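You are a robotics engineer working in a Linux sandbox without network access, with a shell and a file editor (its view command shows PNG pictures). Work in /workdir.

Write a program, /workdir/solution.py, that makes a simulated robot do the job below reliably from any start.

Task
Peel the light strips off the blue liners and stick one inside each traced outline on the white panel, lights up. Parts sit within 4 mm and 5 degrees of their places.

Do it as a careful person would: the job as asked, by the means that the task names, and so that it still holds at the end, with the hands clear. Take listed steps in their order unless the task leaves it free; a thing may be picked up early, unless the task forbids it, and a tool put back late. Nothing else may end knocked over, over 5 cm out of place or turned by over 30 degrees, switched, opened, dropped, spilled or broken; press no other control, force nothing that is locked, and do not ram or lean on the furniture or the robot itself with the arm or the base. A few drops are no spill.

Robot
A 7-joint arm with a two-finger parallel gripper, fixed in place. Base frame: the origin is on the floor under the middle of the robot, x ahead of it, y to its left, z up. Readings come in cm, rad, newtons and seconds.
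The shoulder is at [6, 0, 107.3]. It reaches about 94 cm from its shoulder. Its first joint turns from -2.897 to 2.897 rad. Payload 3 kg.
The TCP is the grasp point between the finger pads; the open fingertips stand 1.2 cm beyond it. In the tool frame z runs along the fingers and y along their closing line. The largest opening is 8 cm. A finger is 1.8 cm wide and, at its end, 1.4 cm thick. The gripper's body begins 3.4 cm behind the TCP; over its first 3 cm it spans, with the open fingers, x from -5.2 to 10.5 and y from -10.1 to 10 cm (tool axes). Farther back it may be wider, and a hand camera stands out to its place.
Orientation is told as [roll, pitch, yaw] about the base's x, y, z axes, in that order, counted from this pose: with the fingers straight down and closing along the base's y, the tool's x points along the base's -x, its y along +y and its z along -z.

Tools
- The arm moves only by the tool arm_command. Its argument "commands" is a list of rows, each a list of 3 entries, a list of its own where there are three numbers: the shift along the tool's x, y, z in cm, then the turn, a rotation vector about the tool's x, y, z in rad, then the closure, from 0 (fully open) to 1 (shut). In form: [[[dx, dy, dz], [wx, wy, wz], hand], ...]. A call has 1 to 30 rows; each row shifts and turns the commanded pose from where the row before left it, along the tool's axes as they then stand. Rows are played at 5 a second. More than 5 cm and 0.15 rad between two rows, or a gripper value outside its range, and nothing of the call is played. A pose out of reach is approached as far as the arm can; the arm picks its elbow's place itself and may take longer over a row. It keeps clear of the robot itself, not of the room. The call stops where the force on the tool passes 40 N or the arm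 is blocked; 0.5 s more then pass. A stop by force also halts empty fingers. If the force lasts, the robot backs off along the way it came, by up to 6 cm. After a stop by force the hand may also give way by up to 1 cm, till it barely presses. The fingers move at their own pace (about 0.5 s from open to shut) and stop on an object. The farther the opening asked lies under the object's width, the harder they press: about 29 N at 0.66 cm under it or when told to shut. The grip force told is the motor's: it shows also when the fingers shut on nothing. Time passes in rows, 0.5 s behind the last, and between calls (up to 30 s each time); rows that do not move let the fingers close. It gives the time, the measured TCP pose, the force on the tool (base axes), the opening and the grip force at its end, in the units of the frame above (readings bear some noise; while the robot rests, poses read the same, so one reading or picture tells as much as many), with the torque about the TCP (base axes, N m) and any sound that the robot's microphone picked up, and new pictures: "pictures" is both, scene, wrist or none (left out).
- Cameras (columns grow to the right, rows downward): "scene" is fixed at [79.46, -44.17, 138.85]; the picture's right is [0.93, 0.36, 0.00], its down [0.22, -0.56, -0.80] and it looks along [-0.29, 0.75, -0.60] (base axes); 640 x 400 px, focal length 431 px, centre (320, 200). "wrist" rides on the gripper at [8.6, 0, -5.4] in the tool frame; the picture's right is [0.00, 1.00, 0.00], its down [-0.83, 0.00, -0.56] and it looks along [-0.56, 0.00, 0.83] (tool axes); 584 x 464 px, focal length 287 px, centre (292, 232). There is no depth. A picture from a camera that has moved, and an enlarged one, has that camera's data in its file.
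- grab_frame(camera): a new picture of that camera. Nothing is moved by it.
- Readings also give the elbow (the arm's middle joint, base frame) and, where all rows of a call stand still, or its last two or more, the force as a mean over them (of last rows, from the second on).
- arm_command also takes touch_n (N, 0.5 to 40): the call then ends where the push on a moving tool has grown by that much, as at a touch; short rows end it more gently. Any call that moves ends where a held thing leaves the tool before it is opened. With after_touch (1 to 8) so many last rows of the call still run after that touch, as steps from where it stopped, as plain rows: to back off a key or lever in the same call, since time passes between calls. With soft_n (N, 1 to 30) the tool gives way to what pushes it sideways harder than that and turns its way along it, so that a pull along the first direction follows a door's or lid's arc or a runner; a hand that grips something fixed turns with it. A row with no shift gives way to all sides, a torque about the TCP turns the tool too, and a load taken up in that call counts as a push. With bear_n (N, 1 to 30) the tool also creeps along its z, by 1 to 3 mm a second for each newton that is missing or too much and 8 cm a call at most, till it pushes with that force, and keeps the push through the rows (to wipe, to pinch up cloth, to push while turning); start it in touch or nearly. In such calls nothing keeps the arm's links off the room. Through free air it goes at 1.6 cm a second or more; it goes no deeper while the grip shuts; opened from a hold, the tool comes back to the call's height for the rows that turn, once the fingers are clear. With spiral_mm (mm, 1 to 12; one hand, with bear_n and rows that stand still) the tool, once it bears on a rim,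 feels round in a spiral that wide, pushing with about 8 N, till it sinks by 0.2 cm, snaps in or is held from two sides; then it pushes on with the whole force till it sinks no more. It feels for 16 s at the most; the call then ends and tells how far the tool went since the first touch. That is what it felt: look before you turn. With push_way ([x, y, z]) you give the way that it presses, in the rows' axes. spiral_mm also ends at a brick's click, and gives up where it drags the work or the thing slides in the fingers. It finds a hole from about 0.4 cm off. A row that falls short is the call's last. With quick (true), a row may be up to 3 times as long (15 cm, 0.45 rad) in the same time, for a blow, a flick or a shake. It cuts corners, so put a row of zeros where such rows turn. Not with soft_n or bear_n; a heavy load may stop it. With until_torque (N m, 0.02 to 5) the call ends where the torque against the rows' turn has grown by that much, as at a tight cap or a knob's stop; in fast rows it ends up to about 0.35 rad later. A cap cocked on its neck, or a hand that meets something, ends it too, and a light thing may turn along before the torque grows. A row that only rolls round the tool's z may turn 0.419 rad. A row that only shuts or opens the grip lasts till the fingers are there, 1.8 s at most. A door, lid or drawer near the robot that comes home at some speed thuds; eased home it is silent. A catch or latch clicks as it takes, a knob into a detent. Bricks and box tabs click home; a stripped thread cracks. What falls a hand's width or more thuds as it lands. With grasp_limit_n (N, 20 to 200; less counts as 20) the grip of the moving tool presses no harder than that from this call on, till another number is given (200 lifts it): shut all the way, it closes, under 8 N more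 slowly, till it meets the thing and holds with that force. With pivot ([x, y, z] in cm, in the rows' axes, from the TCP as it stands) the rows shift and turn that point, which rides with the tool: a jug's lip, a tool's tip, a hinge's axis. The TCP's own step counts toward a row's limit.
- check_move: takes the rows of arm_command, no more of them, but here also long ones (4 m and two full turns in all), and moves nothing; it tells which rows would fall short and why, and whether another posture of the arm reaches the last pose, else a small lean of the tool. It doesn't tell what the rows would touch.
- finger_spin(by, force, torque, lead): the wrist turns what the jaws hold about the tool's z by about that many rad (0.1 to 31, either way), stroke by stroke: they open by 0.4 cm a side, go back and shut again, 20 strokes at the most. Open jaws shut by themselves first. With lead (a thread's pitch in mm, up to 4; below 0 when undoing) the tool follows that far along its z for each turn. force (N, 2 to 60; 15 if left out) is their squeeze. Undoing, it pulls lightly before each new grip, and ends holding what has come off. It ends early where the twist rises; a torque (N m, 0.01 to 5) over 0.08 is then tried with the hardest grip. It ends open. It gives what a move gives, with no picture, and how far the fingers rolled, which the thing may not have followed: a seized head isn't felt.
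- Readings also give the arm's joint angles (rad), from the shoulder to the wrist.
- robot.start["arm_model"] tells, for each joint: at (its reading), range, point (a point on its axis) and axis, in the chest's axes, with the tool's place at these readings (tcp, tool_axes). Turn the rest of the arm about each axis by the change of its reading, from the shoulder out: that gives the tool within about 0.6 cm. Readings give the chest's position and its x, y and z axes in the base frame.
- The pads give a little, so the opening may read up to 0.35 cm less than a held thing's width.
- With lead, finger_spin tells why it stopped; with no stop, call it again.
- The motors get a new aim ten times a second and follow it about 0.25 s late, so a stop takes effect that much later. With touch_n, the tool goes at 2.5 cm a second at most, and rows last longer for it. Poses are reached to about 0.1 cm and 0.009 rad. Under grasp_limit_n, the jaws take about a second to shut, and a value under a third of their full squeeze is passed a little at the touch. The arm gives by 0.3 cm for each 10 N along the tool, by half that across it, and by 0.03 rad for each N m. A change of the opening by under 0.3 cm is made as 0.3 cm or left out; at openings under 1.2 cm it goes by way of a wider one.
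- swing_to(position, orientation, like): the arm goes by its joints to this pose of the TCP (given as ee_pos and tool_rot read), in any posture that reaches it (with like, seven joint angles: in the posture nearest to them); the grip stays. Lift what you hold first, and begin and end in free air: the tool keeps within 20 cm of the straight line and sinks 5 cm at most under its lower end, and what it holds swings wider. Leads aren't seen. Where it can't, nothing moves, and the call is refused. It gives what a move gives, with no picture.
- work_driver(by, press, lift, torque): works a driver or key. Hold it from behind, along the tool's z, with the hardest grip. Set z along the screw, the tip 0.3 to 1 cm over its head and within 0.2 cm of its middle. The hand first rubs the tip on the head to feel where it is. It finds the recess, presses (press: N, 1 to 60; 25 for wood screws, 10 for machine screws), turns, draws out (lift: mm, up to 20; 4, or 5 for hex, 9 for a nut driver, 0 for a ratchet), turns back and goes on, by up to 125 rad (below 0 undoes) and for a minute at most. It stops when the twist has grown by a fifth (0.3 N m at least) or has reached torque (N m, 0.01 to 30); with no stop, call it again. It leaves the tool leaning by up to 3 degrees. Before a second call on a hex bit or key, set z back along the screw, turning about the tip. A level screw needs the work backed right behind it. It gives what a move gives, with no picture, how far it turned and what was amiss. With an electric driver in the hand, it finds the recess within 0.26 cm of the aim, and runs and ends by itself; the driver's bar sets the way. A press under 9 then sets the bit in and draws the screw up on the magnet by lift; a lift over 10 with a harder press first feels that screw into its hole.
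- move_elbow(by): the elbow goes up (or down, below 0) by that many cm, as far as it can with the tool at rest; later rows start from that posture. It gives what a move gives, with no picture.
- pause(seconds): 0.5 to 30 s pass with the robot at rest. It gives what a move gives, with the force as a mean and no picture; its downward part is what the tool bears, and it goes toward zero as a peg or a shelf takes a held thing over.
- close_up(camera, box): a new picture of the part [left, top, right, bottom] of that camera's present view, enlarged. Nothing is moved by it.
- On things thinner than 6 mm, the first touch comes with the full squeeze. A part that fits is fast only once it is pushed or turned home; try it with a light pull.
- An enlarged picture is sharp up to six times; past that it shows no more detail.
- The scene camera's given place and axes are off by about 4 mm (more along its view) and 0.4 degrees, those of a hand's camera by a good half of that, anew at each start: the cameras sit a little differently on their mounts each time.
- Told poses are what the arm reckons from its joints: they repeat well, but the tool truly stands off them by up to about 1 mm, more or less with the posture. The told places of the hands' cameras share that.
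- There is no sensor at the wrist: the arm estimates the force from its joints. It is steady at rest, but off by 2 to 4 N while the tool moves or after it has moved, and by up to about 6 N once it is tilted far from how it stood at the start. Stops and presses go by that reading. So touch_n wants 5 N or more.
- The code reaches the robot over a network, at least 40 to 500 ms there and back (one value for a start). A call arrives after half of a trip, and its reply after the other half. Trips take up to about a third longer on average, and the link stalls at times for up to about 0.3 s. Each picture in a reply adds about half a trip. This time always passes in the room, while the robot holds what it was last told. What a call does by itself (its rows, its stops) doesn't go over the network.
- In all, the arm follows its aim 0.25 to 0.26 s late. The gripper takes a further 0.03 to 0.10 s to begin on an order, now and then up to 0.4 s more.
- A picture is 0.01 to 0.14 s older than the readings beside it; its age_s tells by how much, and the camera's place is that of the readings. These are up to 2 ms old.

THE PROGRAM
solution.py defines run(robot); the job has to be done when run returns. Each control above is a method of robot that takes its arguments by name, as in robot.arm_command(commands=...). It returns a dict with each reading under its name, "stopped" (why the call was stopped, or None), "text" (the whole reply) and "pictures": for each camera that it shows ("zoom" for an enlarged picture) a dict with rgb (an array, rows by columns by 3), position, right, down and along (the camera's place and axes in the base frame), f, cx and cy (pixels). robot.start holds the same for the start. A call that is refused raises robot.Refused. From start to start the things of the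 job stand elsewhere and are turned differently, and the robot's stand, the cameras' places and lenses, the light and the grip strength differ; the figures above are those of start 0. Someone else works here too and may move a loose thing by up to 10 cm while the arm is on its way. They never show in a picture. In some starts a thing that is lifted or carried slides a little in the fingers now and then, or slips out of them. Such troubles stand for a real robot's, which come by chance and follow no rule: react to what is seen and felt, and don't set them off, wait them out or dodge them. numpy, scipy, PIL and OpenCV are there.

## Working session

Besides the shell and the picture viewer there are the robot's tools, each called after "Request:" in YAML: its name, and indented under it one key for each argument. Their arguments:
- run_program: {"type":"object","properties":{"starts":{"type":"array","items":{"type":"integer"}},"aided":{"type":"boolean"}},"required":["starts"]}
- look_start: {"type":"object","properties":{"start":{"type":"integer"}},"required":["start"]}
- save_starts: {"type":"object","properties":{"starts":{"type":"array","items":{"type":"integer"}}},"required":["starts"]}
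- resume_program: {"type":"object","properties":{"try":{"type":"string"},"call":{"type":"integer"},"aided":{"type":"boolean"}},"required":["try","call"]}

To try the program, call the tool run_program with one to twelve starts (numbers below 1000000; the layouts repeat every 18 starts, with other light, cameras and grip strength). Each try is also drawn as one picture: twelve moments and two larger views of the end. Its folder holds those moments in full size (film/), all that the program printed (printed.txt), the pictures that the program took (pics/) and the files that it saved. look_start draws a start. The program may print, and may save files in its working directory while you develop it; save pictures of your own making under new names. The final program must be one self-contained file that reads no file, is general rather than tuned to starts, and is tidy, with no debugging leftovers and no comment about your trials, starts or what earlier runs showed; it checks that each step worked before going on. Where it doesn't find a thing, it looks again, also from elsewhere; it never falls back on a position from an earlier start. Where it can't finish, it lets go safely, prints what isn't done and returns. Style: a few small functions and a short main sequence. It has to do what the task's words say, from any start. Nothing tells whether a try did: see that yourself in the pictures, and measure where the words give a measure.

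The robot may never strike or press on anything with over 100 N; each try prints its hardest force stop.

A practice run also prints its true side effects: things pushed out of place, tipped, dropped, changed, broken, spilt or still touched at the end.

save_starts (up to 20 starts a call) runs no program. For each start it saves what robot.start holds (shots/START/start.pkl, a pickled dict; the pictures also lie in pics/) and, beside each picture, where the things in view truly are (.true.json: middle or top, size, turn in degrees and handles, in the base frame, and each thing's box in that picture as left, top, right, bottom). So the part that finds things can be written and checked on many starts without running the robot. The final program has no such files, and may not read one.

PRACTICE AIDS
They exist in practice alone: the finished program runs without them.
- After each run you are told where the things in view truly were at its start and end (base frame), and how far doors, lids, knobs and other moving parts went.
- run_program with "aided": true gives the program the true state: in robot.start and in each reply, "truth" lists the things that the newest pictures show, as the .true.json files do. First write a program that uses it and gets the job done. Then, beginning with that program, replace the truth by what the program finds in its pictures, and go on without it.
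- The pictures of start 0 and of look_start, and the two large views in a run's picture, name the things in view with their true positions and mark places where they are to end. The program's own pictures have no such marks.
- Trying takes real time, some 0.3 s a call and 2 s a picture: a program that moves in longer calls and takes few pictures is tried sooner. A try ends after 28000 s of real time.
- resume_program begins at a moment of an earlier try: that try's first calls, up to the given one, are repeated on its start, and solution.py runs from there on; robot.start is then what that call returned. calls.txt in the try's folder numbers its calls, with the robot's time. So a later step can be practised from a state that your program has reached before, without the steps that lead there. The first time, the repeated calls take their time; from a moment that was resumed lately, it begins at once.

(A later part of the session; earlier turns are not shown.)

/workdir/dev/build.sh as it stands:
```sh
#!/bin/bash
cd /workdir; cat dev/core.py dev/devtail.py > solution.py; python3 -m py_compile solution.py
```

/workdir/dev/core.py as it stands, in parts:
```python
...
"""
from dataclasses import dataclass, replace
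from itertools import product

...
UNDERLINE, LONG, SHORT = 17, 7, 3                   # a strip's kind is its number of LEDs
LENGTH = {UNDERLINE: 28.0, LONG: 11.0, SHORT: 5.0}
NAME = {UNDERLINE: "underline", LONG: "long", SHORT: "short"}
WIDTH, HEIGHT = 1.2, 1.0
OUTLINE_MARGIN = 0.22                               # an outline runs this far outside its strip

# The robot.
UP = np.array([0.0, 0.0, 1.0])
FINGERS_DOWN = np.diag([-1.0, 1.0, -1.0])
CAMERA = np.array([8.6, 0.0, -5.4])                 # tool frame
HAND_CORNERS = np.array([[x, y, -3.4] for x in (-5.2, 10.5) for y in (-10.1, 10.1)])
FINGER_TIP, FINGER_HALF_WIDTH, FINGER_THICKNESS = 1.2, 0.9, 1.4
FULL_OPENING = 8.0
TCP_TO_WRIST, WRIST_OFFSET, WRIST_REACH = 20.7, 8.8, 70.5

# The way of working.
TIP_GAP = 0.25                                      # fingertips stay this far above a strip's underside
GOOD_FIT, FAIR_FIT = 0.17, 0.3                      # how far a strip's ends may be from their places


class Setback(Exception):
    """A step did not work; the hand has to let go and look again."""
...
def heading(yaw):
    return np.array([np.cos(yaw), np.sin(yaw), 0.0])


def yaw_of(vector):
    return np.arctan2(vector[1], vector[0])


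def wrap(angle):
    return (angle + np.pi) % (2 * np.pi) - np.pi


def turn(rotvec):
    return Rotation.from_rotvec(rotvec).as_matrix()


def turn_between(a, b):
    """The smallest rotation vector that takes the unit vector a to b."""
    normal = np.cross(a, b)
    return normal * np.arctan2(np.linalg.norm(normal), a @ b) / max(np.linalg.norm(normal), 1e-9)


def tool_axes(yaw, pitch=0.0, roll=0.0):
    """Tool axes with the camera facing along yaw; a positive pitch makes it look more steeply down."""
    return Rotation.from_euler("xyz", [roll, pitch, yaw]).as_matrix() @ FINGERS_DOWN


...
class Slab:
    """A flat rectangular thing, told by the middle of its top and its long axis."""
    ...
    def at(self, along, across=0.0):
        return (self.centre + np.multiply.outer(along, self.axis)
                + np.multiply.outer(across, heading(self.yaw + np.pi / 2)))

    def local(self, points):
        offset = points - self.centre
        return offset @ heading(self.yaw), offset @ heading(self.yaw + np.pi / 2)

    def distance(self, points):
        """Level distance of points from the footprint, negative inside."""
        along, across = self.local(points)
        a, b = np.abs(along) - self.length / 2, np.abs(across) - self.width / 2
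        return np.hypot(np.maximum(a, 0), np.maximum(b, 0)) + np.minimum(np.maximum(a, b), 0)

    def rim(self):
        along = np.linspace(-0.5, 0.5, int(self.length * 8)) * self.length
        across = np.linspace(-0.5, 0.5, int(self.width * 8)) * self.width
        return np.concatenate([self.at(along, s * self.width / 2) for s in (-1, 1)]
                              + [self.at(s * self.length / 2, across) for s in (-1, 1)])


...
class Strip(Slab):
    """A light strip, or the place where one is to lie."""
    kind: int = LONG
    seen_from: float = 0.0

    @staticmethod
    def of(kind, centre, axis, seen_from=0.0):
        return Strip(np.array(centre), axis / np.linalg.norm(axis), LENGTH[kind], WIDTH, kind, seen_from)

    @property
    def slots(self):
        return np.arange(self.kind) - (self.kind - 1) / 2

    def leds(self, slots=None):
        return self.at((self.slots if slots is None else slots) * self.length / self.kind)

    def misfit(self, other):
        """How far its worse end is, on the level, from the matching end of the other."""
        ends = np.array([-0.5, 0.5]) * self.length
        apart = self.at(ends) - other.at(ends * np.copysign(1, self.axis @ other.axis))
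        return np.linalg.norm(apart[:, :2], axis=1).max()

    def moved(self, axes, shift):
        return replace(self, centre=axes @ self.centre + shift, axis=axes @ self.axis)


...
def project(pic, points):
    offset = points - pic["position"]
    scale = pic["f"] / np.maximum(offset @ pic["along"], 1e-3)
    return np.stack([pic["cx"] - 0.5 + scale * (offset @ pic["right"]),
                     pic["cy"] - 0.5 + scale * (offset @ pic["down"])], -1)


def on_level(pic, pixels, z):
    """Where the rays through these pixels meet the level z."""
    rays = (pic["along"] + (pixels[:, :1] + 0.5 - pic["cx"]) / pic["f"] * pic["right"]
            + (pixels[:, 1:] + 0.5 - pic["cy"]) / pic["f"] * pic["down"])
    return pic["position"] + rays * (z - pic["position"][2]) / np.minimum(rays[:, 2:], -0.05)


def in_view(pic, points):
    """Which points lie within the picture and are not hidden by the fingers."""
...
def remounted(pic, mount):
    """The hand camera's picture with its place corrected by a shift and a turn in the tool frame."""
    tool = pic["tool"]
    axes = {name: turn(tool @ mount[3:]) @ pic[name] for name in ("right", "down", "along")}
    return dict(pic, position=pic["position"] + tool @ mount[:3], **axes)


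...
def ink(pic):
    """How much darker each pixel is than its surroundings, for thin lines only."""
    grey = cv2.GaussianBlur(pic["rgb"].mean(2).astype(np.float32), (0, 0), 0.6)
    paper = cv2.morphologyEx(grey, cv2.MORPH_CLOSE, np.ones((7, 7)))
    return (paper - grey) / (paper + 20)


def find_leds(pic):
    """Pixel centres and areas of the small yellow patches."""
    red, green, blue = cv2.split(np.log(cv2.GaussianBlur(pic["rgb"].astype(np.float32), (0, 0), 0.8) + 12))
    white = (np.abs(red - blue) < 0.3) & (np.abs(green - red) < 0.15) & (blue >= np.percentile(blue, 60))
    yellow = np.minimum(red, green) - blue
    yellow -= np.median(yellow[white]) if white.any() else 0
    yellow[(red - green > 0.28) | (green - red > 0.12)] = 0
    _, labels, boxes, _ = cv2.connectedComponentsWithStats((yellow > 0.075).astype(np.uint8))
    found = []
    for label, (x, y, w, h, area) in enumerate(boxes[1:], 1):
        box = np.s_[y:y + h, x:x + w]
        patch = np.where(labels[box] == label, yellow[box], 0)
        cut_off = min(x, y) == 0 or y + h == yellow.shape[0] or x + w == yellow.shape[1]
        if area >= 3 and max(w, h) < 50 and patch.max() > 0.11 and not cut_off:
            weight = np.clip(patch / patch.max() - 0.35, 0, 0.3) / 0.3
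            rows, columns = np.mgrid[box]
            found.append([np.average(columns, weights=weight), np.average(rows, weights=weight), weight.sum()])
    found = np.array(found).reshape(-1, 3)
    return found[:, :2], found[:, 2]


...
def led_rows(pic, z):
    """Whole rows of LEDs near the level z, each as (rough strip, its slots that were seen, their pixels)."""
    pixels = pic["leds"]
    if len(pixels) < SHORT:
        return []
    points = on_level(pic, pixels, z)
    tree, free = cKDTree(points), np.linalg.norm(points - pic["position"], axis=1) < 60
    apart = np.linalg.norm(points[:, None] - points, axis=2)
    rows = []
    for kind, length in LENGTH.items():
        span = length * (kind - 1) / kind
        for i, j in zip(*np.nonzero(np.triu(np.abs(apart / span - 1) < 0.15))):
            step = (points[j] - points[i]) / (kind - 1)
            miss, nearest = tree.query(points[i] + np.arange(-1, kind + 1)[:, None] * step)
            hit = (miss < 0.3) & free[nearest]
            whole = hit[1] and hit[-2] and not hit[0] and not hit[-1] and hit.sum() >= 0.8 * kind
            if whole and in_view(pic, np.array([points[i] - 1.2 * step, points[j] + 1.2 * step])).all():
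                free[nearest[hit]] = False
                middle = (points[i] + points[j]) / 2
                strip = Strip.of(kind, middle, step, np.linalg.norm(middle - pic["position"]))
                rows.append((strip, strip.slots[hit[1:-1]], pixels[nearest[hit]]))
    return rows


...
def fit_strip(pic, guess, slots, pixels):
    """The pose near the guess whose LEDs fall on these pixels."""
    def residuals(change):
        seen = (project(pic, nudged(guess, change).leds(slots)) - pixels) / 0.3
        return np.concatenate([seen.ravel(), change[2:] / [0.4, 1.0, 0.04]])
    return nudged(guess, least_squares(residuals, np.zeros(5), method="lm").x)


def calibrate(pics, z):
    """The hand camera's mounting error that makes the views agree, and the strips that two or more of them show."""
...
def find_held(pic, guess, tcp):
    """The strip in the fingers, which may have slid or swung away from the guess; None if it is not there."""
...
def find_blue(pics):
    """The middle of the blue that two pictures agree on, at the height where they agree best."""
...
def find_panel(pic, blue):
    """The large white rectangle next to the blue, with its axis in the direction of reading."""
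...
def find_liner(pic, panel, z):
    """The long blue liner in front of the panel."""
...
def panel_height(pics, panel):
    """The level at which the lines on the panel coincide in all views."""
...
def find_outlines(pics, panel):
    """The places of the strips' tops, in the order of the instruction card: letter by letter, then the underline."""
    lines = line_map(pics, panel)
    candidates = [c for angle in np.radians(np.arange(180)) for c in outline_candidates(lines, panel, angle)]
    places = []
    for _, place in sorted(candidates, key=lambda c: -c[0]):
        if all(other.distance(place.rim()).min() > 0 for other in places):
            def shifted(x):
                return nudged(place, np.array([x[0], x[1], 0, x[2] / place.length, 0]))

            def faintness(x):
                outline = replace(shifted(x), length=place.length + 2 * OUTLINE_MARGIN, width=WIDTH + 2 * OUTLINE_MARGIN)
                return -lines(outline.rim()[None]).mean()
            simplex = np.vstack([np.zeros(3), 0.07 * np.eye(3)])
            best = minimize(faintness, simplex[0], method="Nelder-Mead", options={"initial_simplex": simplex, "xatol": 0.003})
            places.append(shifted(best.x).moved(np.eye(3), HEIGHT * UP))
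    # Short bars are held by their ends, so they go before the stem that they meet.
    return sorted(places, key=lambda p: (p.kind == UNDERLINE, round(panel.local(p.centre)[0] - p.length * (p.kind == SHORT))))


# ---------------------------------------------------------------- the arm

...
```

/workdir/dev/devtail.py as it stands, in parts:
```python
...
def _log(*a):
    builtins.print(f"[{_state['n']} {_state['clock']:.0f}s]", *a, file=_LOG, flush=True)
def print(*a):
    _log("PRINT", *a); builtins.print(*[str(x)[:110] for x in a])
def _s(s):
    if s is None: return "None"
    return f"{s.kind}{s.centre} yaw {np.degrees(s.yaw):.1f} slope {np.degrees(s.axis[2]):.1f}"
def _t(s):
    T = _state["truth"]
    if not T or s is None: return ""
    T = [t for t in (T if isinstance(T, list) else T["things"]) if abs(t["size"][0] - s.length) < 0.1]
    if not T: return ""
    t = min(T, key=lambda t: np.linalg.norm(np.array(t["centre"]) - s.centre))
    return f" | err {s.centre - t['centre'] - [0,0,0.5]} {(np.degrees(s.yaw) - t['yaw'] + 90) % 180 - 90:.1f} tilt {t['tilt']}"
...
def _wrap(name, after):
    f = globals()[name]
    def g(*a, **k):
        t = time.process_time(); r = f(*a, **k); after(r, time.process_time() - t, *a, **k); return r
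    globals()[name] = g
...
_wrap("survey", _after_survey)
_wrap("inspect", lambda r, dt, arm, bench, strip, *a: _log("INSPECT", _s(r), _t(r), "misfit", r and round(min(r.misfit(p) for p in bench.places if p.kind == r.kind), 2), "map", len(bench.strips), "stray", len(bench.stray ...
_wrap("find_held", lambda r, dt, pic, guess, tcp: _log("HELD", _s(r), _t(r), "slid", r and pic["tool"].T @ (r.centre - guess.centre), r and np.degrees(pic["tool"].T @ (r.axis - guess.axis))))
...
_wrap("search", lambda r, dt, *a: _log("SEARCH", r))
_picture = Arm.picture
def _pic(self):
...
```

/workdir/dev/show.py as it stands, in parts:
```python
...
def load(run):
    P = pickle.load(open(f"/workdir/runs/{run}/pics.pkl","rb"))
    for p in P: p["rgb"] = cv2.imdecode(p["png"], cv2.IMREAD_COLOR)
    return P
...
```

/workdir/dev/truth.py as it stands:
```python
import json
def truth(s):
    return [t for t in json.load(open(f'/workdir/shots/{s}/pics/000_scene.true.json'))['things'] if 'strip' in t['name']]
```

```bash
cd /workdir && python3 - <<'E'
import sys; sys.path.insert(0,'dev')
import json, numpy as np
from truth import truth
from core import *
np.set_printoptions(suppress=True, precision=1, linewidth=200)
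P = json.load(open('/workdir/dev/panels.json'))
for k in range(18):
    c, yaw = P[str(k)]
    pan = Slab(np.array(c+[75.0]), heading(yaw), 54, 21)
    T = {tuple(t['centre']): t for s in (k, k+18) for t in truth(s)}.values()
    S = [Slab(np.array(t['centre']), heading(np.radians(t['yaw'])), t['size'][0], 1.2) for t in T]
    loc = np.array([pan.local(s.at(np.array([-.5,.5])*s.length)) for s in S])
    u = [s for s in S if s.length>20]
    r = [np.linalg.norm(s.centre[:2]-[6,0]) for s in S]
    print(k, np.round(c), round(np.degrees(yaw)), len(S), "along", loc[:,0].min().round(), loc[:,0].max().round(), "across", loc[:,1].min().round(), loc[:,1].max().round(), "r", round(min(r)), round(max(r)), "underline", np.array(pan.local(u[0].centre)), round(np.degrees(wrap(2*(u[0].yaw-yaw))/2)), "topbar r", np.linalg.norm(pan.at(21.1,6.7)[:2]-[6,0]).round(), "W r", np.linalg.norm(pan.at(-22,1.8)[:2]-[6,0]).round())
E
```

```text
0 [59. 44.] -45 16 along -36.0 47.0 across -27.0 12.0 r 45 82 underline [40.5 -1.1] -64 topbar r 80.0 W r 72.0
1 [49. 40.] -45 16 along -36.0 39.0 across -27.0 8.0 r 40 64 underline [32.2 -5.6] -90 topbar r 69.0 W r 63.0
2 [52. 37.] -45 16 along -36.0 49.0 across -27.0 8.0 r 40 73 underline [41.6 -3.5] -56 topbar r 71.0 W r 63.0
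3 [45. 51.] -45 13 along -31.0 43.0 across -27.0 8.0 r 44 65 underline [33.5 -5.9] -90 topbar r 72.0 W r 73.0
4 [52. 44.] -45 14 along -34.0 34.0 across -27.0 8.0 r 39 68 underline [33.5 -5.9] -90 topbar r 74.0 W r 69.0
5 [45. 44.] -45 13 along -31.0 49.0 across -27.0 6.0 r 34 65 underline [41.1 -6.1] 57 topbar r 68.0 W r 66.0
6 [48. 41.] -45 13 along -33.0 39.0 across -28.0 14.0 r 34 70 underline [35.3  0.7] 74 topbar r 69.0 W r 64.0
7 [59. 51.] -45 13 along -34.0 43.0 across -27.0 11.0 r 52 82 underline [38.6 -2.5] 70 topbar r 84.0 W r 78.0
8 [54. 38.] -45 13 along -38.0 52.0 across -28.0 2.0 r 33 72 underline [40.1 -5.5] -34 topbar r 73.0 W r 64.0
9 [63. 41.] -45 13 along -36.0 55.0 across -28.0 1.0 r 43 87 underline [41.1  0.3] -3 topbar r 82.0 W r 71.0
10 [59. 51.] -45 13 along -32.0 43.0 across -27.0 14.0 r 47 85 underline [36.6  2. ] -63 topbar r 84.0 W r 78.0
11 [56. 48.] -45 19 along -34.0 47.0 across -27.0 8.0 r 46 78 underline [33.5 -5.9] -90 topbar r 79.0 W r 74.0
12 [59. 44.] -45 13 along -34.0 37.0 across -28.0 13.0 r 44 79 underline [34.3 -0.7] 80 topbar r 80.0 W r 72.0
13 [68. -1.] -90 13 along -31.0 39.0 across -26.0 16.0 r 43 73 underline [32.3  2.5] -72 topbar r 72.0 W r 67.0
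14 [59. 51.] -45 13 along -37.0 43.0 across -28.0 6.0 r 49 78 underline [41.4 -8.4] -84 topbar r 84.0 W r 78.0
15 [59. 37.] -45 13 along -32.0 42.0 across -28.0 12.0 r 37 75 underline [31.6 -1.9] 89 topbar r 78.0 W r 67.0
16 [63. 48.] -45 14 along -27.0 46.0 across -28.0 8.0 r 48 83 underline [36.5 -3. ] 49 topbar r 85.0 W r 77.0
17 [56. 41.] -45 13 along -33.0 39.0 across -26.0 8.0 r 43 70 underline [33.5 -5.9] -90 topbar r 76.0 W r 68.0
```

```bash
cd /workdir && cp dev/core.py dev/core_v1.py && python3 - <<'E'
s = open('dev/core.py').read()
head = s[:s.index("# ---------------------------------------------------------------- the arm")]

def rep(a, b):
    global head
    assert head.count(a) == 1, a
    head = head.replace(a, b)

rep('''OUTLINE_MARGIN = 0.22                               # an outline runs this far outside its strip
''', '''OUTLINE_MARGIN = 0.22                               # an outline runs this far outside its strip
LINER_THICKNESS = 0.3
''')
rep('''TCP_TO_WRIST, WRIST_OFFSET, WRIST_REACH = 20.7, 8.8, 70.5
''', '''TCP_TO_WRIST, WRIST_OFFSET = 20.7, 8.8
WRIST_REACH = (22.0, 70.5)                          # least and most distance of the wrist from the shoulder
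EASY_RADIUS = 55.0
''')
rep('''TIP_GAP = 0.25                                      # fingertips stay this far above a strip's underside
GOOD_FIT, FAIR_FIT = 0.17, 0.3                      # how far a strip's ends may be from their places
''', '''TIP_GAP = 0.3                                       # fingertips stay this far above a strip's underside
TOLERANCES = (0.18, 0.24, 0.3)                      # how far a strip's ends may be off at the first, second, later tries
CARRY_HEIGHT, TRAVEL_HEIGHT = 4.0, 5.0              # of the TCP above the panel
''')
rep('''    kind: int = LONG
    seen_from: float = 0.0

    @staticmethod
    def of(kind, centre, axis, seen_from=0.0):
        return Strip(np.array(centre), axis / np.linalg.norm(axis), LENGTH[kind], WIDTH, kind, seen_from)
''', '''    kind: int = LONG
    seen_from: float = np.inf     # the camera's distance when it was measured
    lit: bool = True              # its LEDs face up
    settled: bool = False         # a close look has shown it inside an outline

    @staticmethod
    def of(kind, centre, axis, **state):
        return Strip(np.array(centre), axis / np.linalg.norm(axis), LENGTH[kind], WIDTH, kind, **state)

    @property
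    def ends(self):
        return self.at(np.array([-0.5, 0.5]) * self.length)
''')
rep('''        """How far its worse end is, on the level, from the matching end of the other."""
        ends = np.array([-0.5, 0.5]) * self.length
''', '''        """How far its worse end is, on the level, from the other's; a short strip counts as longer, to bound its angle."""
        ends = np.array([-0.5, 0.5]) * max(self.length, 8.0)
''')
rep('''    yellow[(red - green > 0.28) | (green - red > 0.12)] = 0
''', '''    yellow[(red - green > 0.28) | (green - red > 0.12) | (red < np.log(50))] = 0
''')
rep('''            hit = (miss < 0.3) & free[nearest]
''', '''            aside = np.abs((points[nearest] - points[i]) @ heading(yaw_of(step) + np.pi / 2))
            hit = (miss < max(0.3, 0.025 * length)) & (aside < 0.25) & free[nearest]
''')
rep('''Strip.of(kind, middle, step, np.linalg.norm(middle - pic["position"]))''', '''Strip.of(kind, middle, step, seen_from=np.linalg.norm(middle - pic["position"]))''')
rep('''    # Short bars are held by their ends, so they go before the stem that they meet.
    return sorted(places, key=lambda p: (p.kind == UNDERLINE, round(panel.local(p.centre)[0] - p.length * (p.kind == SHORT))))
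''', '''
    def order(place):
        # Short bars are held by their ends, so they go before the stem that they meet, the farthest first.
        along, across = panel.local(place.centre)
        return place.kind == UNDERLINE, along - (place.length + 0.1 * across if place.kind == SHORT else 0)
    return sorted(places, key=order)
''')

tail = '''def find_unlit(pic, bench, kind, area):
    return []


# ---------------------------------------------------------------- the arm

class Arm:
    def __init__(self, robot):
        self.robot = robot
        self.shoulder = np.add(robot.start["chest position"], robot.start["arm_model"]["point"][1])
        self.mount = np.zeros(6)
        self.closure = 0.0
        self.read(robot.start)

    def read(self, reply):
        self.position = np.array(reply["ee_pos"], float)
        self.axes = Rotation.from_euler("xyz", reply["tool_rot"]).as_matrix() @ FINGERS_DOWN
        self.opening = reply["opening"]
        return reply

    @property
    def holding(self):
        return self.closure == 1.0 and self.opening > 0.5

    def bearing(self, point):
        return yaw_of(point - self.shoulder)

    def lean_and_yaw(self, position, axes):
        """The tool's lean as a rotation vector, and its yaw within the range of the last joint."""
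        lean = turn_between(-UP, axes[:, 2])
        middle = self.bearing(position) + np.pi / 4
        return lean, middle + wrap(yaw_of(-turn(-lean) @ axes[:, 0]) - middle)

    def twist(self, position, axes):
        return self.lean_and_yaw(position, axes)[1] - self.bearing(position)

    def reaches(self, position, axes):
        outward = position - self.shoulder
        sideways = outward - (outward @ axes[:, 2]) * axes[:, 2]
        wrist = outward - TCP_TO_WRIST * axes[:, 2] - WRIST_OFFSET * sideways / np.linalg.norm(sideways)
        return WRIST_REACH[0] < np.linalg.norm(wrist) < WRIST_REACH[1] and -1.85 < self.twist(position, axes) < 3.3

    def eased(self, position, by):
        """The position shifted, on the level, toward the middle of the arm's range."""
        radius = np.linalg.norm((position - self.shoulder)[:2])
        return position + np.clip(EASY_RADIUS - radius, -by, by) * heading(self.bearing(position))

    def within_reach(self, position, axes):
        return next((p for p in (self.eased(position, by) for by in range(40)) if self.reaches(p, axes)), position)

    def path(self, position, axes, step):
        """Poses along the straight line to a pose, easing in and out."""
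        (lean0, yaw0), (lean1, yaw1) = self.lean_and_yaw(self.position, self.axes), self.lean_and_yaw(position, axes)
        count = 1 + int(1.25 * max(np.linalg.norm(position - self.position) / step,
                                   (abs(yaw1 - yaw0) + np.linalg.norm(lean1 - lean0)) / 0.14))
        shares = np.arange(1, count + 1) / count
        shares -= 0.24 * np.sin(2 * np.pi * shares) / (2 * np.pi)
        return [(self.position + t * (position - self.position),
                 turn(lean0 + t * (lean1 - lean0)) @ tool_axes(yaw0 + t * (yaw1 - yaw0))) for t in shares]

    def play(self, poses, **options):
        """Goes through these poses, one a row, and tells why it was stopped, if it was."""
        rows = [[(a0.T @ (p1 - p0)).tolist(), Rotation.from_matrix(a0.T @ a1).as_rotvec().tolist(), self.closure]
                for (p0, a0), (p1, a1) in zip([(self.position, self.axes)] + poses, poses)]
        for first in range(0, len(rows), 30):
            stopped = self.read(self.robot.arm_command(commands=rows[first:first + 30], **options))["stopped"]
            if stopped:
                return stopped
        return None

    def shift_through(self, shifts):
        return self.play([(self.position + shift, self.axes) for shift in shifts])

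    def move(self, position, axes=None, step=4.8):
        axes = self.axes if axes is None else axes
        for _ in range(3):
            stopped = self.play(self.path(position, axes, step))
            if stopped:
                raise Setback(stopped)
            if np.linalg.norm(self.position - position) < 0.3:
                return
        raise Setback("the arm did not reach its aim")

    def rise_to(self, z):
        if self.position[2] < z - 0.3:
            self.move(np.append(self.position[:2], z), step=3.0)

    def back_off(self, z):
        """Lifts the tool to the level z and toward an easier posture, as far as that goes."""
        self.shift_through([1.5 * UP, 3.0 * UP])
        aim = self.eased(self.position, 10.0)
        self.play(self.path(np.append(aim[:2], max(z, aim[2])), self.axes, 3.0))

    def feel_to(self, position):
        """Goes gently toward a position and tells whether the tool touched something on the way."""
        return bool(self.play(self.path(position, self.axes, 0.25), touch_n=6))

    def feel_down_to(self, z):
        return self.feel_to(np.append(self.position[:2], z))

    def press(self):
        """Presses down with about 10 N for a second, through the arm's own give."""
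        self.shift_through(np.outer([0.15, 0.3, 0.3, 0.3, 0.3, 0.3, 0.3, 0.15, 0.0], -UP))

    def open_to(self, opening):
        closure = float(np.clip(1 - opening / FULL_OPENING, 0, 1))
        if closure != self.closure:
            self.closure = closure
            self.shift_through([np.zeros(3)])

    def picture(self):
        self.read(self.robot.pause(seconds=0.5))
        pic = dict(self.robot.grab_frame(camera="wrist")["pictures"]["wrist"], tool=self.axes, opening=self.opening)
        pic["leds"], pic["led_areas"] = find_leds(pic)
        return remounted(pic, self.mount)

    def view_from(self, camera, yaw, pitch):
        """A picture from this place of the camera, or from as near to it as the arm reaches."""
        axes = tool_axes(yaw, pitch)
        position = self.within_reach(camera - axes @ CAMERA, axes)
        self.rise_to(min(position[2], self.position[2] + 8))
        self.move(position, axes)
        return self.picture()


# ---------------------------------------------------------------- what lies where

@dataclass
class Bench:
    """What is known of the panel, the long liner before it, the places for the strips and the strips."""
    panel: Slab
    liner: Slab
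    places: list
    strips: list = field(default_factory=list)
    tries: Counter = field(default_factory=Counter)        # strips put down, by place
    failed_grips: list = field(default_factory=list)
    given_up: int = 0                                      # strips that the last search did not find

    def floor(self, point):
        """The level of the panel, the liner or the table under a point."""
        if self.panel.distance(point) < 0:
            return self.panel.centre[2]
        return self.liner.centre[2] - LINER_THICKNESS * (self.liner.distance(point) > 0)

    def into_card(self, points):
        """How deep points reach into the room kept free for the instruction card, which leans back behind the panel."""
        along, across = self.panel.local(points)
        depth = across - self.panel.width / 2 - 0.5 - 0.45 * (points[:, 2] - self.panel.centre[2])
        return max(np.minimum(depth, 0.7 * self.panel.length - np.abs(along)).max(), 0.0)

    def lit_strips(self, pic):
        """The strips whose LEDs a picture shows, facing up."""
        for rough, slots, pixels in led_rows(pic, self.panel.centre[2] + HEIGHT / 2):
            top = self.floor(rough.centre) + HEIGHT
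            centre = on_level(pic, project(pic, rough.centre[None]), top)[0]
            strip = fit_strip(pic, replace(rough, centre=centre), slots, pixels)
            on_its_side = self.panel.distance(centre) < -2 and strip.seen_from < 20 and strip.centre[2] < top - 0.27
            if -38 < self.panel.local(centre)[1] < self.panel.width / 2 + 5 and not on_its_side:
                yield strip

    def update(self, pic):
        """Takes in the strips that a picture shows and forgets those that are plainly gone; gives those shown."""
        seen = list(self.lit_strips(pic))
        self.strips = [s for s in self.strips if not s.lit or still_there(s, pic)]
        for strip in seen:
            known = [s for s in self.strips if np.median(s.distance(strip.leds())) < 0.5 and s not in seen]
            if not any(outweighs(s, strip) for s in known):
                self.strips = [s for s in self.strips if s not in known] + [strip]
        return seen

    def missing(self):
        """The kinds of the strips that are not accounted for."""
        return list((Counter(p.kind for p in self.places) - Counter(s.kind for s in self.strips)).elements())

    def home(self, strip):
        return next((p for p in self.places if p.kind == strip.kind and p.misfit(strip) < 1.5), None)

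    def open_places(self):
        filled = [self.home(s) for s in self.strips if s.settled]
        return [p for p in self.places if p not in filled]

    def loose(self, kind):
        return [s for s in self.strips if s.kind == kind and not s.settled]

    def in_the_way(self, place):
        """The strips that have to be dealt with before this place can be filled."""
        return [s for s in self.strips if place.distance(s.rim()).min() < 2.2 and (place.kind == SHORT or not s.settled)]

    def raised(self, strip):
        """Whether a strip on the panel rests on something else."""
        return strip.ends[:, 2].max() > self.panel.centre[2] + HEIGHT + 0.5

    def approve(self, strip):
        """Marks a strip that was seen from close by as settled, if it lies well inside an outline."""
        place = self.home(strip)
        if place and strip.lit and not self.raised(strip):
            strip.settled = strip.misfit(place) < TOLERANCES[np.clip(self.tries[place] - 1, 0, 2)]
        return strip.settled

    def rims(self, without, with_panel=True):
        things = [s for s in self.strips if s is not without] + [self.panel] * with_panel
        return np.concatenate([thing.rim() for thing in things] + [np.zeros((0, 3))])

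    def obstacles(self, spot, strip):
        """Points on the rims of what stands around a spot where this strip lies or is to lie."""
        points = self.rims(strip, with_panel=spot.centre[2] - HEIGHT < self.panel.centre[2] - 0.3)
        return points[spot.distance(points) < 6]

    def roomiest(self, strip, spots):
        others = self.rims(strip)
        return max(spots, key=lambda s: min(s.distance(others).min(), 4.0) - 0.02 * abs(self.liner.local(s.centre)[0]))

    def free_spot(self, strip):
        """A roomy place on the liner, for putting a strip aside."""
        axes = [self.liner.axis] + [np.cross(UP, self.liner.axis)] * (strip.length < self.liner.width)
        spots = [Strip.of(strip.kind, self.liner.at(u) + HEIGHT * UP, axis) for axis in axes for u in range(-24, 25)]
        return self.roomiest(strip, [s for s in spots if self.liner.distance(s.ends).max() < 0])

    def rolling_spot(self, strip):
        """A roomy place on the table along the liner's front edge, for rolling a strip over that edge."""
        most = (self.liner.length - strip.length) / 2 - 3
        points = self.liner.at(np.arange(-most, most), -self.liner.width / 2 - WIDTH / 2 - 0.4) + HEIGHT * UP
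        return self.roomiest(strip, [Strip.of(strip.kind, point, self.liner.axis) for point in points])


def still_there(strip, pic):
    """False if the picture plainly shows that the strip's LEDs are not where they were."""
    leds = strip.leds()
    leds = leds[in_view(pic, leds) & (np.linalg.norm(leds - pic["position"], axis=1) < 36)]
    if len(leds) < 2 or not len(pic["leds"]):
        return len(leds) < 2
    misses = cKDTree(pic["leds"]).query(project(pic, leds))[0] * ((leds - pic["position"]) @ pic["along"]) / pic["f"]
    return np.median(misses) < 0.45


def outweighs(known, seen):
    """Whether what is known of a strip is better than a new sight of it."""
    if known.kind != seen.kind:
        return known.kind > seen.kind and known.lit
    closer = known.settled or known.seen_from < 0.8 * seen.seen_from
    return closer and known.misfit(seen) < max(0.2, 0.012 * seen.seen_from)


# ---------------------------------------------------------------- planning a grip

@dataclass
class Hold:
    """A way to hold a strip: by its ends, or by its sides at an offset from its middle."""
    by_ends: bool
    offset: float
    sense: int          # 1 or -1, the hand's way round
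    pitch: float
    roll: float = 0.0


@dataclass
class Grip:
    """The tool pose for a hold on a strip; the jaws span `width` and have `room` to either side of each finger."""
    strip: Strip
    hold: Hold
    position: np.ndarray
    axes: np.ndarray
    width: float
    room: float
    cost: float = np.inf

    @property
    def opening(self):
        return self.width + 2 * np.clip(self.room, 0.2, 0.6)


@dataclass
class Plan:
    grip: Grip
    release: Grip
    cost: float


def grip_at(arm, bench, strip, obstacles, hold):
    """The grip for this hold; its cost tells how awkward it is, and is infinite if the arm cannot take it."""
    yaw = yaw_of(hold.sense * strip.axis) + hold.by_ends * np.pi / 2
    width = strip.length if hold.by_ends else WIDTH
    point = strip.at(hold.offset)
    along, across = Slab(point, heading(yaw), 0, 0).local(obstacles)
    beside = np.abs(along) - FINGER_HALF_WIDTH
    gap = np.abs(across) - width / 2 - FINGER_THICKNESS
    room = np.min(np.maximum(gap / 2, np.where(beside > 0, beside - 0.1, -np.inf)), initial=0.6)
    grip = Grip(strip, hold, point, tool_axes(yaw, hold.pitch, hold.roll), width, room)
    dip = FINGER_HALF_WIDTH * abs(np.sin(hold.pitch)) + (grip.opening / 2 + FINGER_THICKNESS) * abs(np.sin(hold.roll))
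    grip.position = point + (max(TIP_GAP, 0.15 + dip) - HEIGHT) * UP - FINGER_TIP * grip.axes[:, 2]
    hand = grip.position + HAND_CORNERS @ grip.axes.T
    headroom = hand[:, 2].min() - bench.panel.centre[2]
    if arm.reaches(grip.position, grip.axes) and headroom > 0.3:
        grip.cost = (0.3 * abs(arm.twist(grip.position, grip.axes)) + 3 * bench.into_card(hand)
                     + 2 * max(HEIGHT + 0.5 - headroom, 0) + 4 * (0.6 - room) + 40 * max(0.25 - room, 0))
    return grip


def release_at(arm, bench, goal, obstacles, hold):
    """The easier of the two ways round to put a strip that is held like this down at the goal."""
    return min((grip_at(arm, bench, replace(goal, axis=sign * goal.axis), obstacles, replace(hold, roll=0.0))
                for sign in (1, -1)), key=lambda grip: grip.cost)


def plan_move(arm, bench, strip, goal):
    """The easiest way to take a strip and put it down at the goal; the hand leans only where it has to."""
    here, there = bench.obstacles(strip, strip), bench.obstacles(goal, strip)
    most = strip.length / 2 - 1.0
    spots = [(False, offset) for offset in np.arange(-most, most + 0.01, 1.0 if strip.kind == UNDERLINE else 0.5)]
    spots += [(True, 0.0)] * (strip.kind == SHORT and strip.lit)
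    for pitches, rolls in (([0], [0]), (range(-24, 25, 4), [0, -6, 6, -12, 12])):
        plans = []
        for (by_ends, offset), sense, pitch in product(spots, (1, -1), np.radians(pitches)):
            release = release_at(arm, bench, goal, there, Hold(by_ends, offset, sense, pitch))
            swing = np.arccos(np.clip(strip.axis @ release.strip.axis, -1, 1))
            cost = release.cost + (0.35 + 0.1 * swing) * abs(offset) + (strip.kind == SHORT and not by_ends) + 8 * abs(pitch)
            for roll in np.radians(rolls if np.isfinite(cost) and not by_ends else [0]):
                grip = grip_at(arm, bench, strip, here, replace(release.hold, roll=roll))
                failures = sum(np.linalg.norm(grip.position - p) < 1.2 for p in bench.failed_grips)
                plans.append(Plan(grip, release, cost + grip.cost + 20 * abs(roll) + 3 * failures))
        best = min(plans, key=lambda plan: plan.cost)
        if best.cost < 4:
            break
    return best


def plan_for(arm, bench, strip, place):
    """Takes the strip to the place if it suits and the way is clear; else aside, or to where it can be rolled over."""
    others = [s for s in bench.in_the_way(place) if s is not strip]
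    if strip.kind != place.kind or others or (bench.home(strip) and bench.raised(strip)):
        return plan_move(arm, bench, strip, bench.free_spot(strip))
    if not strip.lit:
        spare = any(s.lit for s in bench.loose(strip.kind))
        return plan_move(arm, bench, strip, bench.free_spot(strip) if spare else bench.rolling_spot(strip))
    direct = plan_move(arm, bench, strip, place)
    if direct.cost < 4:
        return direct
    spot = bench.free_spot(strip)
    aside, onward = plan_move(arm, bench, strip, spot), plan_move(arm, bench, spot, place)
    return direct if direct.cost < aside.cost + onward.cost + 1 else aside


def next_plan(arm, bench):
    """The first open place that can be worked on, and the plan for it."""
    for place in bench.open_places():
        blocking, loose = bench.in_the_way(place), bench.loose(place.kind)
        blocking.sort(key=lambda s: (not bench.raised(s), bench.home(s) is place))
        strips = blocking[:1] or [s for s in loose if s.lit] or loose
        # A strip is worth a full plan only if it is among the handiest.
        strips.sort(key=lambda s: -min(s.distance(bench.rims(s)).min(), 2.0) + 0.02 * np.linalg.norm(s.centre - place.centre))
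        plans = []
        for strip in strips:
            plans.append(plan_for(arm, bench, strip, place))
            if plans[-1].cost < 1.5:
                break
        if any(np.isfinite(plan.cost) for plan in plans):
            return place, min(plans, key=lambda plan: plan.cost)
    return None, None


# ---------------------------------------------------------------- looking

def locate_panel(arm, pictures):
    """The panel's rough place, and the picture from above that shows it."""
    blue = find_blue([pictures["scene"], pictures["wrist"]])
    arm.rise_to(arm.shoulder[2] + 2)
    for bearing in arm.bearing(arm.position) + np.array([0.0, -0.7, 0.7, -1.4, 1.4]):
        if blue is None and abs(bearing) < 2.4:
            blue = find_blue([arm.view_from(arm.shoulder + 45 * heading(bearing + side) + 14 * UP, bearing, 0.3)
                              for side in (-0.2, 0.2)])
    if blue is None:
        raise Setback("the liners were not found")
    bearing = arm.bearing(blue)
    for side, out in ((0, 3), (0.2, 3), (-0.2, 3), (0, -6), (0.35, 8), (-0.35, 8)):
        camera = arm.shoulder + turn(side * UP) @ (blue - arm.shoulder + out * heading(bearing)) + 48 * UP
        pic = arm.view_from(camera, bearing + side, 0.3)
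        panel = find_panel(pic, blue)
        if panel:
            return panel, pic
    raise Setback("the panel was not found")


def view_over(arm, panel, along, across, height, yaw, pitch):
    """A picture from a place told in the panel's own frame."""
    return arm.view_from(panel.at(along, across) + height * UP, panel.yaw + np.pi / 2 + yaw, pitch)


def survey(arm, pictures):
    """Finds the panel, the liner, the outlines and the strips, and calibrates the hand camera on the way."""
    panel, overview = locate_panel(arm, pictures)
    views = ((-16, -16, 24, -1.5, 0.0), (28, -18, 30, -0.6, 0.3), (0, -16, 28, 0.0, 0.58), (-24, -16, 30, 0.5, 0.4),
             (16, -17, 24, 1.5, 0.0), (0, -27, 22, 0.0, -0.1))
    pics = [view_over(arm, panel, *view) for view in views]
    arm.mount, strips = calibrate(pics, panel.centre[2] + HEIGHT / 2)
    pics, overview = [remounted(pic, arm.mount) for pic in pics], remounted(overview, arm.mount)
    liner_z = np.percentile([strip.centre[2] for strip in strips], 75) - HEIGHT
    panel.centre[2] = liner_z + HEIGHT / 2
    close = []
    for across in (-9, -13, -6):
        for along in np.array([-0.27, 0, 0.27]) * panel.length:
            pic = view_over(arm, panel, along, across, 21, 0.0, 0.17)
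            close.append(dict(pic, ink=ink(pic)))
        panel.centre[2] = panel_height(close, panel)
        liner = find_liner(overview, panel, liner_z)
        panel = find_panel(overview, np.append(liner.centre[:2], panel.centre[2])) or panel
        places = find_outlines(close, panel)
        if len(places) >= len(strips):
            break
    bench = Bench(panel, liner, places)
    for pic in [overview] + pics + close:
        bench.update(pic)
    return bench


def travel(arm, bench, position, axes, height, load=np.zeros((0, 3))):
    """Crosses the bench to a pose, at least this high, with the hand and its load well away from the card."""
    arm.rise_to(bench.panel.centre[2] + height)
    above = np.append(position[:2], max(bench.panel.centre[2] + height, position[2]))
    corners = np.concatenate([HAND_CORNERS, load])
    depths = [bench.into_card(p + corners @ a.T) for p, a in [(arm.position, arm.axes)] + arm.path(above, axes, 3.0)]
    if max(depths) > max(depths[0], depths[-1]) + 0.3:
        away = -(max(depths) + 1) * heading(bench.panel.yaw + np.pi / 2)
        arm.move(arm.within_reach(arm.position + away, arm.axes))
        arm.move(arm.within_reach(above + away, axes), axes)
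    arm.move(above, axes)
    if position[2] < above[2] - 0.3:
        arm.move(position, axes)


def look_at(arm, bench, point, height):
    """A picture of the table around a point, as steeply from above as the arm reaches."""
    yaw = bench.panel.yaw + np.pi / 2
    yaw += wrap(arm.bearing(point) - yaw) / 2
    for pitch in (0.3, 0.15, 0.0, -0.15, -0.3):
        axes = tool_axes(yaw, pitch)
        camera = np.append(point[:2], bench.panel.centre[2] + height) - height * np.tan(0.4 - pitch) * heading(yaw)
        if arm.reaches(camera - axes @ CAMERA, axes):
            break
    arm.rise_to(bench.panel.centre[2] + 12)
    arm.open_to(FULL_OPENING)
    travel(arm, bench, arm.within_reach(camera - axes @ CAMERA, axes), axes, 12)
    pic = arm.picture()
    bench.update(pic)
    return pic


def search(arm, bench):
    """Looks over the table, beginning near the hand, until every strip is accounted for, lights up or not."""
    views = [(along, across, 26) for along in (-30, -10, 10, 30) for across in (-24, -12, 0)]
    views += [(along, across, 40) for along in (-34, 0, 42) for across in (-18, -2)]
    views = [(bench.panel.at(along, across), height) for along, across, height in views]
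    views.sort(key=lambda view: np.linalg.norm(view[0] - arm.position) + view[1])
    for point, height in views:
        pic = look_at(arm, bench, point, height)
        for kind in bench.missing():
            bench.strips += find_unlit(pic, bench, kind, Slab(point, bench.panel.axis, 56, 36))[:1]
        if not bench.missing():
            break
    bench.given_up = len(bench.missing())


def inspect(arm, bench, grip):
    """Looks closely at where the grip's strip should lie; gives the strip of its kind that is there, if any."""
    strip, axes = grip.strip, tool_axes(arm.lean_and_yaw(grip.position, grip.axes)[1], grip.hold.pitch / 2)
    arm.rise_to(bench.panel.centre[2] + TRAVEL_HEIGHT)
    arm.open_to(max(grip.opening, 2.4))
    position = strip.centre + max(strip.length / 2 - 6.0, 0) * axes[:, 0] + max(6.5, 0.55 * strip.length) * UP
    for extra in (0, 6):
        travel(arm, bench, arm.within_reach(position + extra * (UP + axes[:, 0] / 3), axes), axes, TRAVEL_HEIGHT)
        pic = arm.picture()
        bench.strips = [s for s in bench.strips if s is not strip]
        near = [s for s in bench.update(pic) if s in bench.strips and s.kind == strip.kind and s.misfit(strip) < 2.0]
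        if near:
            return min(near, key=strip.misfit)
    unlit = find_unlit(pic, bench, strip.kind, replace(strip, length=strip.length + 6, width=8))[:1]
    bench.strips += unlit
    return unlit[0] if unlit else None


def review(arm, bench):
    """Looks over the whole panel, so that any strip that has left its outline is noticed."""
    for along in np.array([0.27, 0, -0.27]) * bench.panel.length:
        look_at(arm, bench, bench.panel.at(along, -1.0), 24)


# ---------------------------------------------------------------- handling a strip

def take(arm, bench, grip):
    """Grips a strip; gives its pose in the tool frame."""
    arm.open_to(grip.opening)
    travel(arm, bench, grip.position + 2.0 * UP, grip.axes, TRAVEL_HEIGHT - 2.0)
    bench.failed_grips.append(grip.position)
    if arm.feel_down_to(grip.position[2]):
        if arm.position[2] > grip.position[2] + 0.35:
            raise Setback("a finger came down on something")
        arm.shift_through([0.15 * UP])
    arm.open_to(0)
    bench.strips.remove(grip.strip)
    if abs(arm.opening - grip.width) > 0.55:
        raise Setback("the fingers did not find the strip")
    bench.failed_grips.pop()
    held = grip.strip.moved(arm.axes.T, -arm.axes.T @ arm.position)
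    held.centre[1] = 0.0
    return held


def pose_for(held, release):
    """The tool pose, nearest to the planned one, that puts the held strip at its goal."""
    goal = release.strip
    axes = turn(turn_between(release.axes @ held.axis, goal.axis)) @ release.axes
    return goal.centre - axes @ held.centre, axes


def carry(arm, bench, held, release):
    """Brings the held strip over its goal."""
    height = CARRY_HEIGHT + 2.0 * (held.kind == UNDERLINE)
    position, axes = pose_for(held, release)
    travel(arm, bench, np.append(position[:2], bench.panel.centre[2] + height), axes, height, held.ends)
    if not arm.holding:
        raise Setback("the strip has slipped out")


def stray_leds(bench, pic, held, goal):
    """How many LEDs a picture shows beside the goal that belong neither to a known strip nor to the held one."""
    points = on_level(pic, pic["leds"], goal.centre[2])
    stray = (goal.distance(points) < 3.0) & (held.distance(on_level(pic, pic["leds"], held.centre[2])) > 0.4)
    for strip in bench.strips:
        stray &= strip.distance(on_level(pic, pic["leds"], strip.centre[2])) > 0.4
    return np.sum(stray & (pic["led_areas"] > 20))


def aim(arm, bench, held, release):
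    """Carries the strip over its goal and checks its seat in the fingers and the goal; gives its pose in the tool frame."""
    for _ in range(3):
        carry(arm, bench, held, release)
        pic = arm.picture()
        found = find_held(pic, held.moved(arm.axes, arm.position), arm.position)
        if found is None or not arm.holding:
            raise Setback("the strip's lights are not seen between the fingers")
        if stray_leds(bench, pic, found, release.strip) >= 2:
            raise Setback("another strip lies in the way")
        before, held = held, found.moved(arm.axes.T, -arm.axes.T @ arm.position)
        if np.linalg.norm(held.at(np.array([-2, 2])) - before.at(np.array([-2, 2])), axis=1).max() < 0.3:
            break
    return held


def put_down(arm, bench, held, release):
    """Lowers the held strip till it touches, presses it on if that is in an outline, and lets go."""
    position, axes = pose_for(held, release)
    arm.move(position + (HEIGHT + 0.6) * UP, axes)
    arm.move(position + (HEIGHT + 0.4) * UP, axes)
    arm.feel_down_to(position[2] - 0.6)
    place = bench.home(release.strip)
    if not arm.holding:
        raise Setback("the strip has slipped out")
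    if place and arm.position[2] > position[2] + 0.45:
        raise Setback("the strip came down on something")
    if place:
        arm.press()
        bench.tries[place] += 1
    arm.open_to(min(release.opening, arm.opening + 0.9))
    bench.strips.append(replace(release.strip, lit=held.lit))


def roll_over(arm, bench, held, release):
    """Sets the strip down before the liner's edge and rolls it over that edge by a quarter turn with a fingertip."""
    width, inward, lever = arm.opening + 0.08, heading(bench.liner.yaw + np.pi / 2), 0.4
    position, axes = pose_for(held, release)
    position[2] = bench.liner.centre[2] + lever + FINGER_TIP
    arm.move(position + 1.5 * UP, axes)
    arm.feel_to(position)
    arm.open_to(2.6)
    if arm.feel_to(position + 2.0 * inward):
        # The fingertip follows its spot on the strip, which turns about the liner's edge, with a light squeeze.
        spoke = lever * UP - width * inward
        arm.shift_through([0.93 * turn(-angle * bench.liner.axis) @ spoke - spoke for angle in np.linspace(0, 1.5, 13)])
    bench.strips.append(replace(release.strip, centre=release.strip.centre + 1.2 * inward, lit=False))


def move_strip(arm, bench, plan):
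    """Takes a strip to the plan's goal; if that fails, and the fingers still hold it, puts it aside on the liner."""
    held = take(arm, bench, plan.grip)
    try:
        if held.lit:
            put_down(arm, bench, aim(arm, bench, held, plan.release), plan.release)
        else:
            carry(arm, bench, held, plan.release)
            (roll_over if bench.liner.distance(plan.release.strip.centre) > 0 else put_down)(arm, bench, held, plan.release)
    except Setback:
        if arm.holding:
            trouble, spot = arm.position, bench.free_spot(held)
            aside = release_at(arm, bench, spot, bench.obstacles(spot, held), plan.grip.hold)
            carry(arm, bench, held, aside)
            put_down(arm, bench, held, aside)
            look_at(arm, bench, trouble, 24)
        raise
    if bench.raised(plan.grip.strip):
        look_at(arm, bench, plan.grip.strip.centre, 24)


def let_go(arm, bench):
    """Sets down whatever the fingers hold, opens them and lifts the hand clear."""
    if arm.holding:
        arm.feel_down_to(bench.floor(arm.position) + FINGER_TIP)
        arm.shift_through([0.15 * UP])
        arm.open_to(arm.opening + 0.8)
    if arm.position[2] < bench.panel.centre[2] + 10 or not arm.reaches(arm.position, arm.axes):
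        arm.back_off(bench.panel.centre[2] + 10)


# ---------------------------------------------------------------- the job

def step(arm, bench):
    """Looks closely at one strip and moves it if it has to be moved; False if there is nothing more to do."""
    if len(bench.missing()) > bench.given_up:
        search(arm, bench)
    place, plan = next_plan(arm, bench)
    if plan is None:
        review(arm, bench)
        return next_plan(arm, bench)[1] is not None or len(bench.missing()) > bench.given_up
    strip = inspect(arm, bench, plan.grip)
    if strip and not bench.approve(strip):
        plan = plan_for(arm, bench, strip, place)
        if np.isfinite(plan.cost):
            move_strip(arm, bench, plan)
    return True


def run(robot):
    arm = Arm(robot)
    try:
        bench = survey(arm, robot.start["pictures"])
    except (Setback, robot.Refused) as setback:
        print(f"Not done, no strip was stuck on: {setback}.")
        return
    for _ in range(7 * len(bench.places)):
        try:
            if not step(arm, bench):
                break
        except (Setback, robot.Refused) as setback:
            print(f"{setback}; looking again")
            let_go(arm, bench)
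            bench.given_up = 0
    let_go(arm, bench)
    for place in bench.open_places():
        print(f"Not done: the {NAME[place.kind]} strip at {place.centre[:2].round(1)}.")
    print(f"{len(bench.places) - len(bench.open_places())} of {len(bench.places)} outlines hold their strips.")
'''
head = head.replace("from dataclasses import dataclass, replace\n", "from collections import Counter\nfrom dataclasses import dataclass, field, replace\n")
open('dev/core.py','w').write(head + tail)

t = open('dev/devtail.py').read()
t = t[:t.index('_wrap("inspect"')] + '''_wrap("inspect", lambda r, dt, arm, bench, grip: _log("INSPECT", _s(r), r and ("lit" if r.lit else "UNLIT"), _t(r), "misfit", r and round(min(r.misfit(p) for p in bench.places if p.kind == r.kind), 2), "map", len(bench.strips), "" if r else "expected " + _s(grip.strip)))
_wrap("find_held", lambda r, dt, pic, guess, tcp: _log("HELD", _s(r), _t(r), "slid", r and pic["tool"].T @ (r.centre - guess.centre), r and np.degrees(pic["tool"].T @ (r.axis - guess.axis))))
_move_strip = move_strip
def move_strip(arm, bench, plan):
    h = plan.grip.hold
    _log("TAKE", _s(plan.grip.strip), "cost", round(plan.cost, 1), "ends" if h.by_ends else "side", "room", round(plan.grip.room, 2), "offset", h.offset, "pitch", round(np.degrees(h.pitch)), "roll", round(np.degrees(h.roll)), "goal", "PLACE" if bench.home(plan.release.strip) else "ASIDE", _s(plan.release.strip), "room", round(plan.release.room, 2))
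    return _move_strip(arm, bench, plan)
_wrap("review", lambda r, dt, arm, bench: _log("REVIEW open", len(bench.open_places()), "map", len(bench.strips)))
_search = search
def search(arm, bench):
    _log("SEARCH for", bench.missing()); _search(arm, bench); _log("SEARCH ended", bench.missing(), [_s(s) + _t(s) for s in bench.strips if not s.lit])
_wrap("roll_over", lambda r, dt, *a: _log("ROLLED"))
_wrap("find_unlit", lambda r, dt, *a: r and _log("UNLIT", [_s(s) + _t(s) for s in r], "cpu", round(dt, 1)))
_wrap("stray_leds", lambda r, dt, *a: r and _log("STRAY", r))
_wrap("next_plan", lambda r, dt, *a: dt > 2 and _log("PLAN cpu", round(dt, 1)))
''' + t[t.index("_picture = Arm.picture"):]
open('dev/devtail.py','w').write(t)
E
cat > dev/plantest.py <<'E'
import sys, time; sys.path.insert(0,'/workdir/dev')
import json, pickle
from truth import truth
from core import *
np.set_printoptions(suppress=True, precision=1, linewidth=200)
P = json.load(open('/workdir/dev/panels.json'))
OUT = [(7,-22.0,1.8,105.9),(7,-17.35,1.8,74.1),(7,-12.75,1.8,105.9),(7,-8.15,1.8,74.1),(7,-1.6,1.8,90),(7,3.4,1.8,90),(7,8,1.8,122.3),(7,12.6,1.8,90),(3,21.1,6.7,0),(3,21.1,1.8,0),(3,21.1,-3.1,0),(7,17.6,1.8,90),(17,0,-8,0)]
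class R: pass
for k in map(int, sys.argv[1:]):
    c, yaw = P[str(k)]
    pan = Slab(np.array(c+[74.92]), heading(yaw), 54, 21); liner = Slab(pan.at(0,-18.4)-0.7*UP, heading(yaw), 53.3, 13)
    places = [Strip.of(kd, pan.at(u,v)+UP, heading(yaw+np.radians(a))) for kd,u,v,a in OUT]
    T = max((truth(s) for s in (k,k+18)), key=len)
    b = Bench(pan, liner, places, [Strip.of({28:17,11:7,5:3}[round(t['size'][0])], np.array(t['centre'])+0.42*UP, heading(np.radians(t['yaw']))) for t in T])
    r = R(); r.start = pickle.load(open(f'/workdir/shots/{k}/start.pkl','rb')); arm = Arm(r)
    t0 = time.time(); out = []
    for _ in range(30):
        place, plan = next_plan(arm, b)
        if plan is None: break
        b.strips.remove(plan.grip.strip); home = b.home(plan.release.strip)
        b.strips.append(replace(plan.release.strip, settled=bool(home)))
        h = plan.grip.hold
        if plan.cost > 2 or not home:
            hand = plan.release.position + HAND_CORNERS @ plan.release.axes.T
            out.append(f"#{places.index(place)}{'' if home else '(aside)'} c{plan.cost:.1f} {'E' if h.by_ends else 'S'} o{h.offset:g} p{np.degrees(h.pitch):.0f} r{np.degrees(h.roll):.0f} room {plan.grip.room:.2f}/{plan.release.room:.2f} head {hand[:,2].min()-74.92:.1f} card {b.into_card(hand):.1f}")
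    print(k, len(T), "open", [places.index(p) for p in b.open_places()], "%.0fs" % (time.time()-t0), " | ".join(out))
E
python3 dev/plantest.py $(seq 0 17)
```

```text
Traceback (most recent call last):
  File "/workdir/dev/plantest.py", line 18, in <module>
    place, plan = next_plan(arm, b)
                  ~~~~~~~~~^^^^^^^^
  File "/workdir/dev/core.py", line 783, in next_plan
    plans.append(plan_for(arm, bench, strip, place))
                 ~~~~~~~~^^^^^^^^^^^^^^^^^^^^^^^^^^
  File "/workdir/dev/core.py", line 765, in plan_for
    direct = plan_move(arm, bench, strip, place)
  File "/workdir/dev/core.py", line 737, in plan_move
    here, there = bench.obstacles(strip, strip), bench.obstacles(goal, strip)
                  ~~~~~~~~~~~~~~~^^^^^^^^^^^^^^
  File "/workdir/dev/core.py", line 636, in obstacles
    points = self.rims(strip, with_panel=spot.centre[2] - HEIGHT < self.panel.centre[2] - 0.3)
  File "/workdir/dev/core.py", line 631, in rims
    things = [s for s in self.strips if s is not without] + [self.panel] * with_panel
                                                            ~~~~~~~~~~~~~^~~~~~~~~~~~
TypeError: can't multiply sequence by non-int of type 'numpy.bool'
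```

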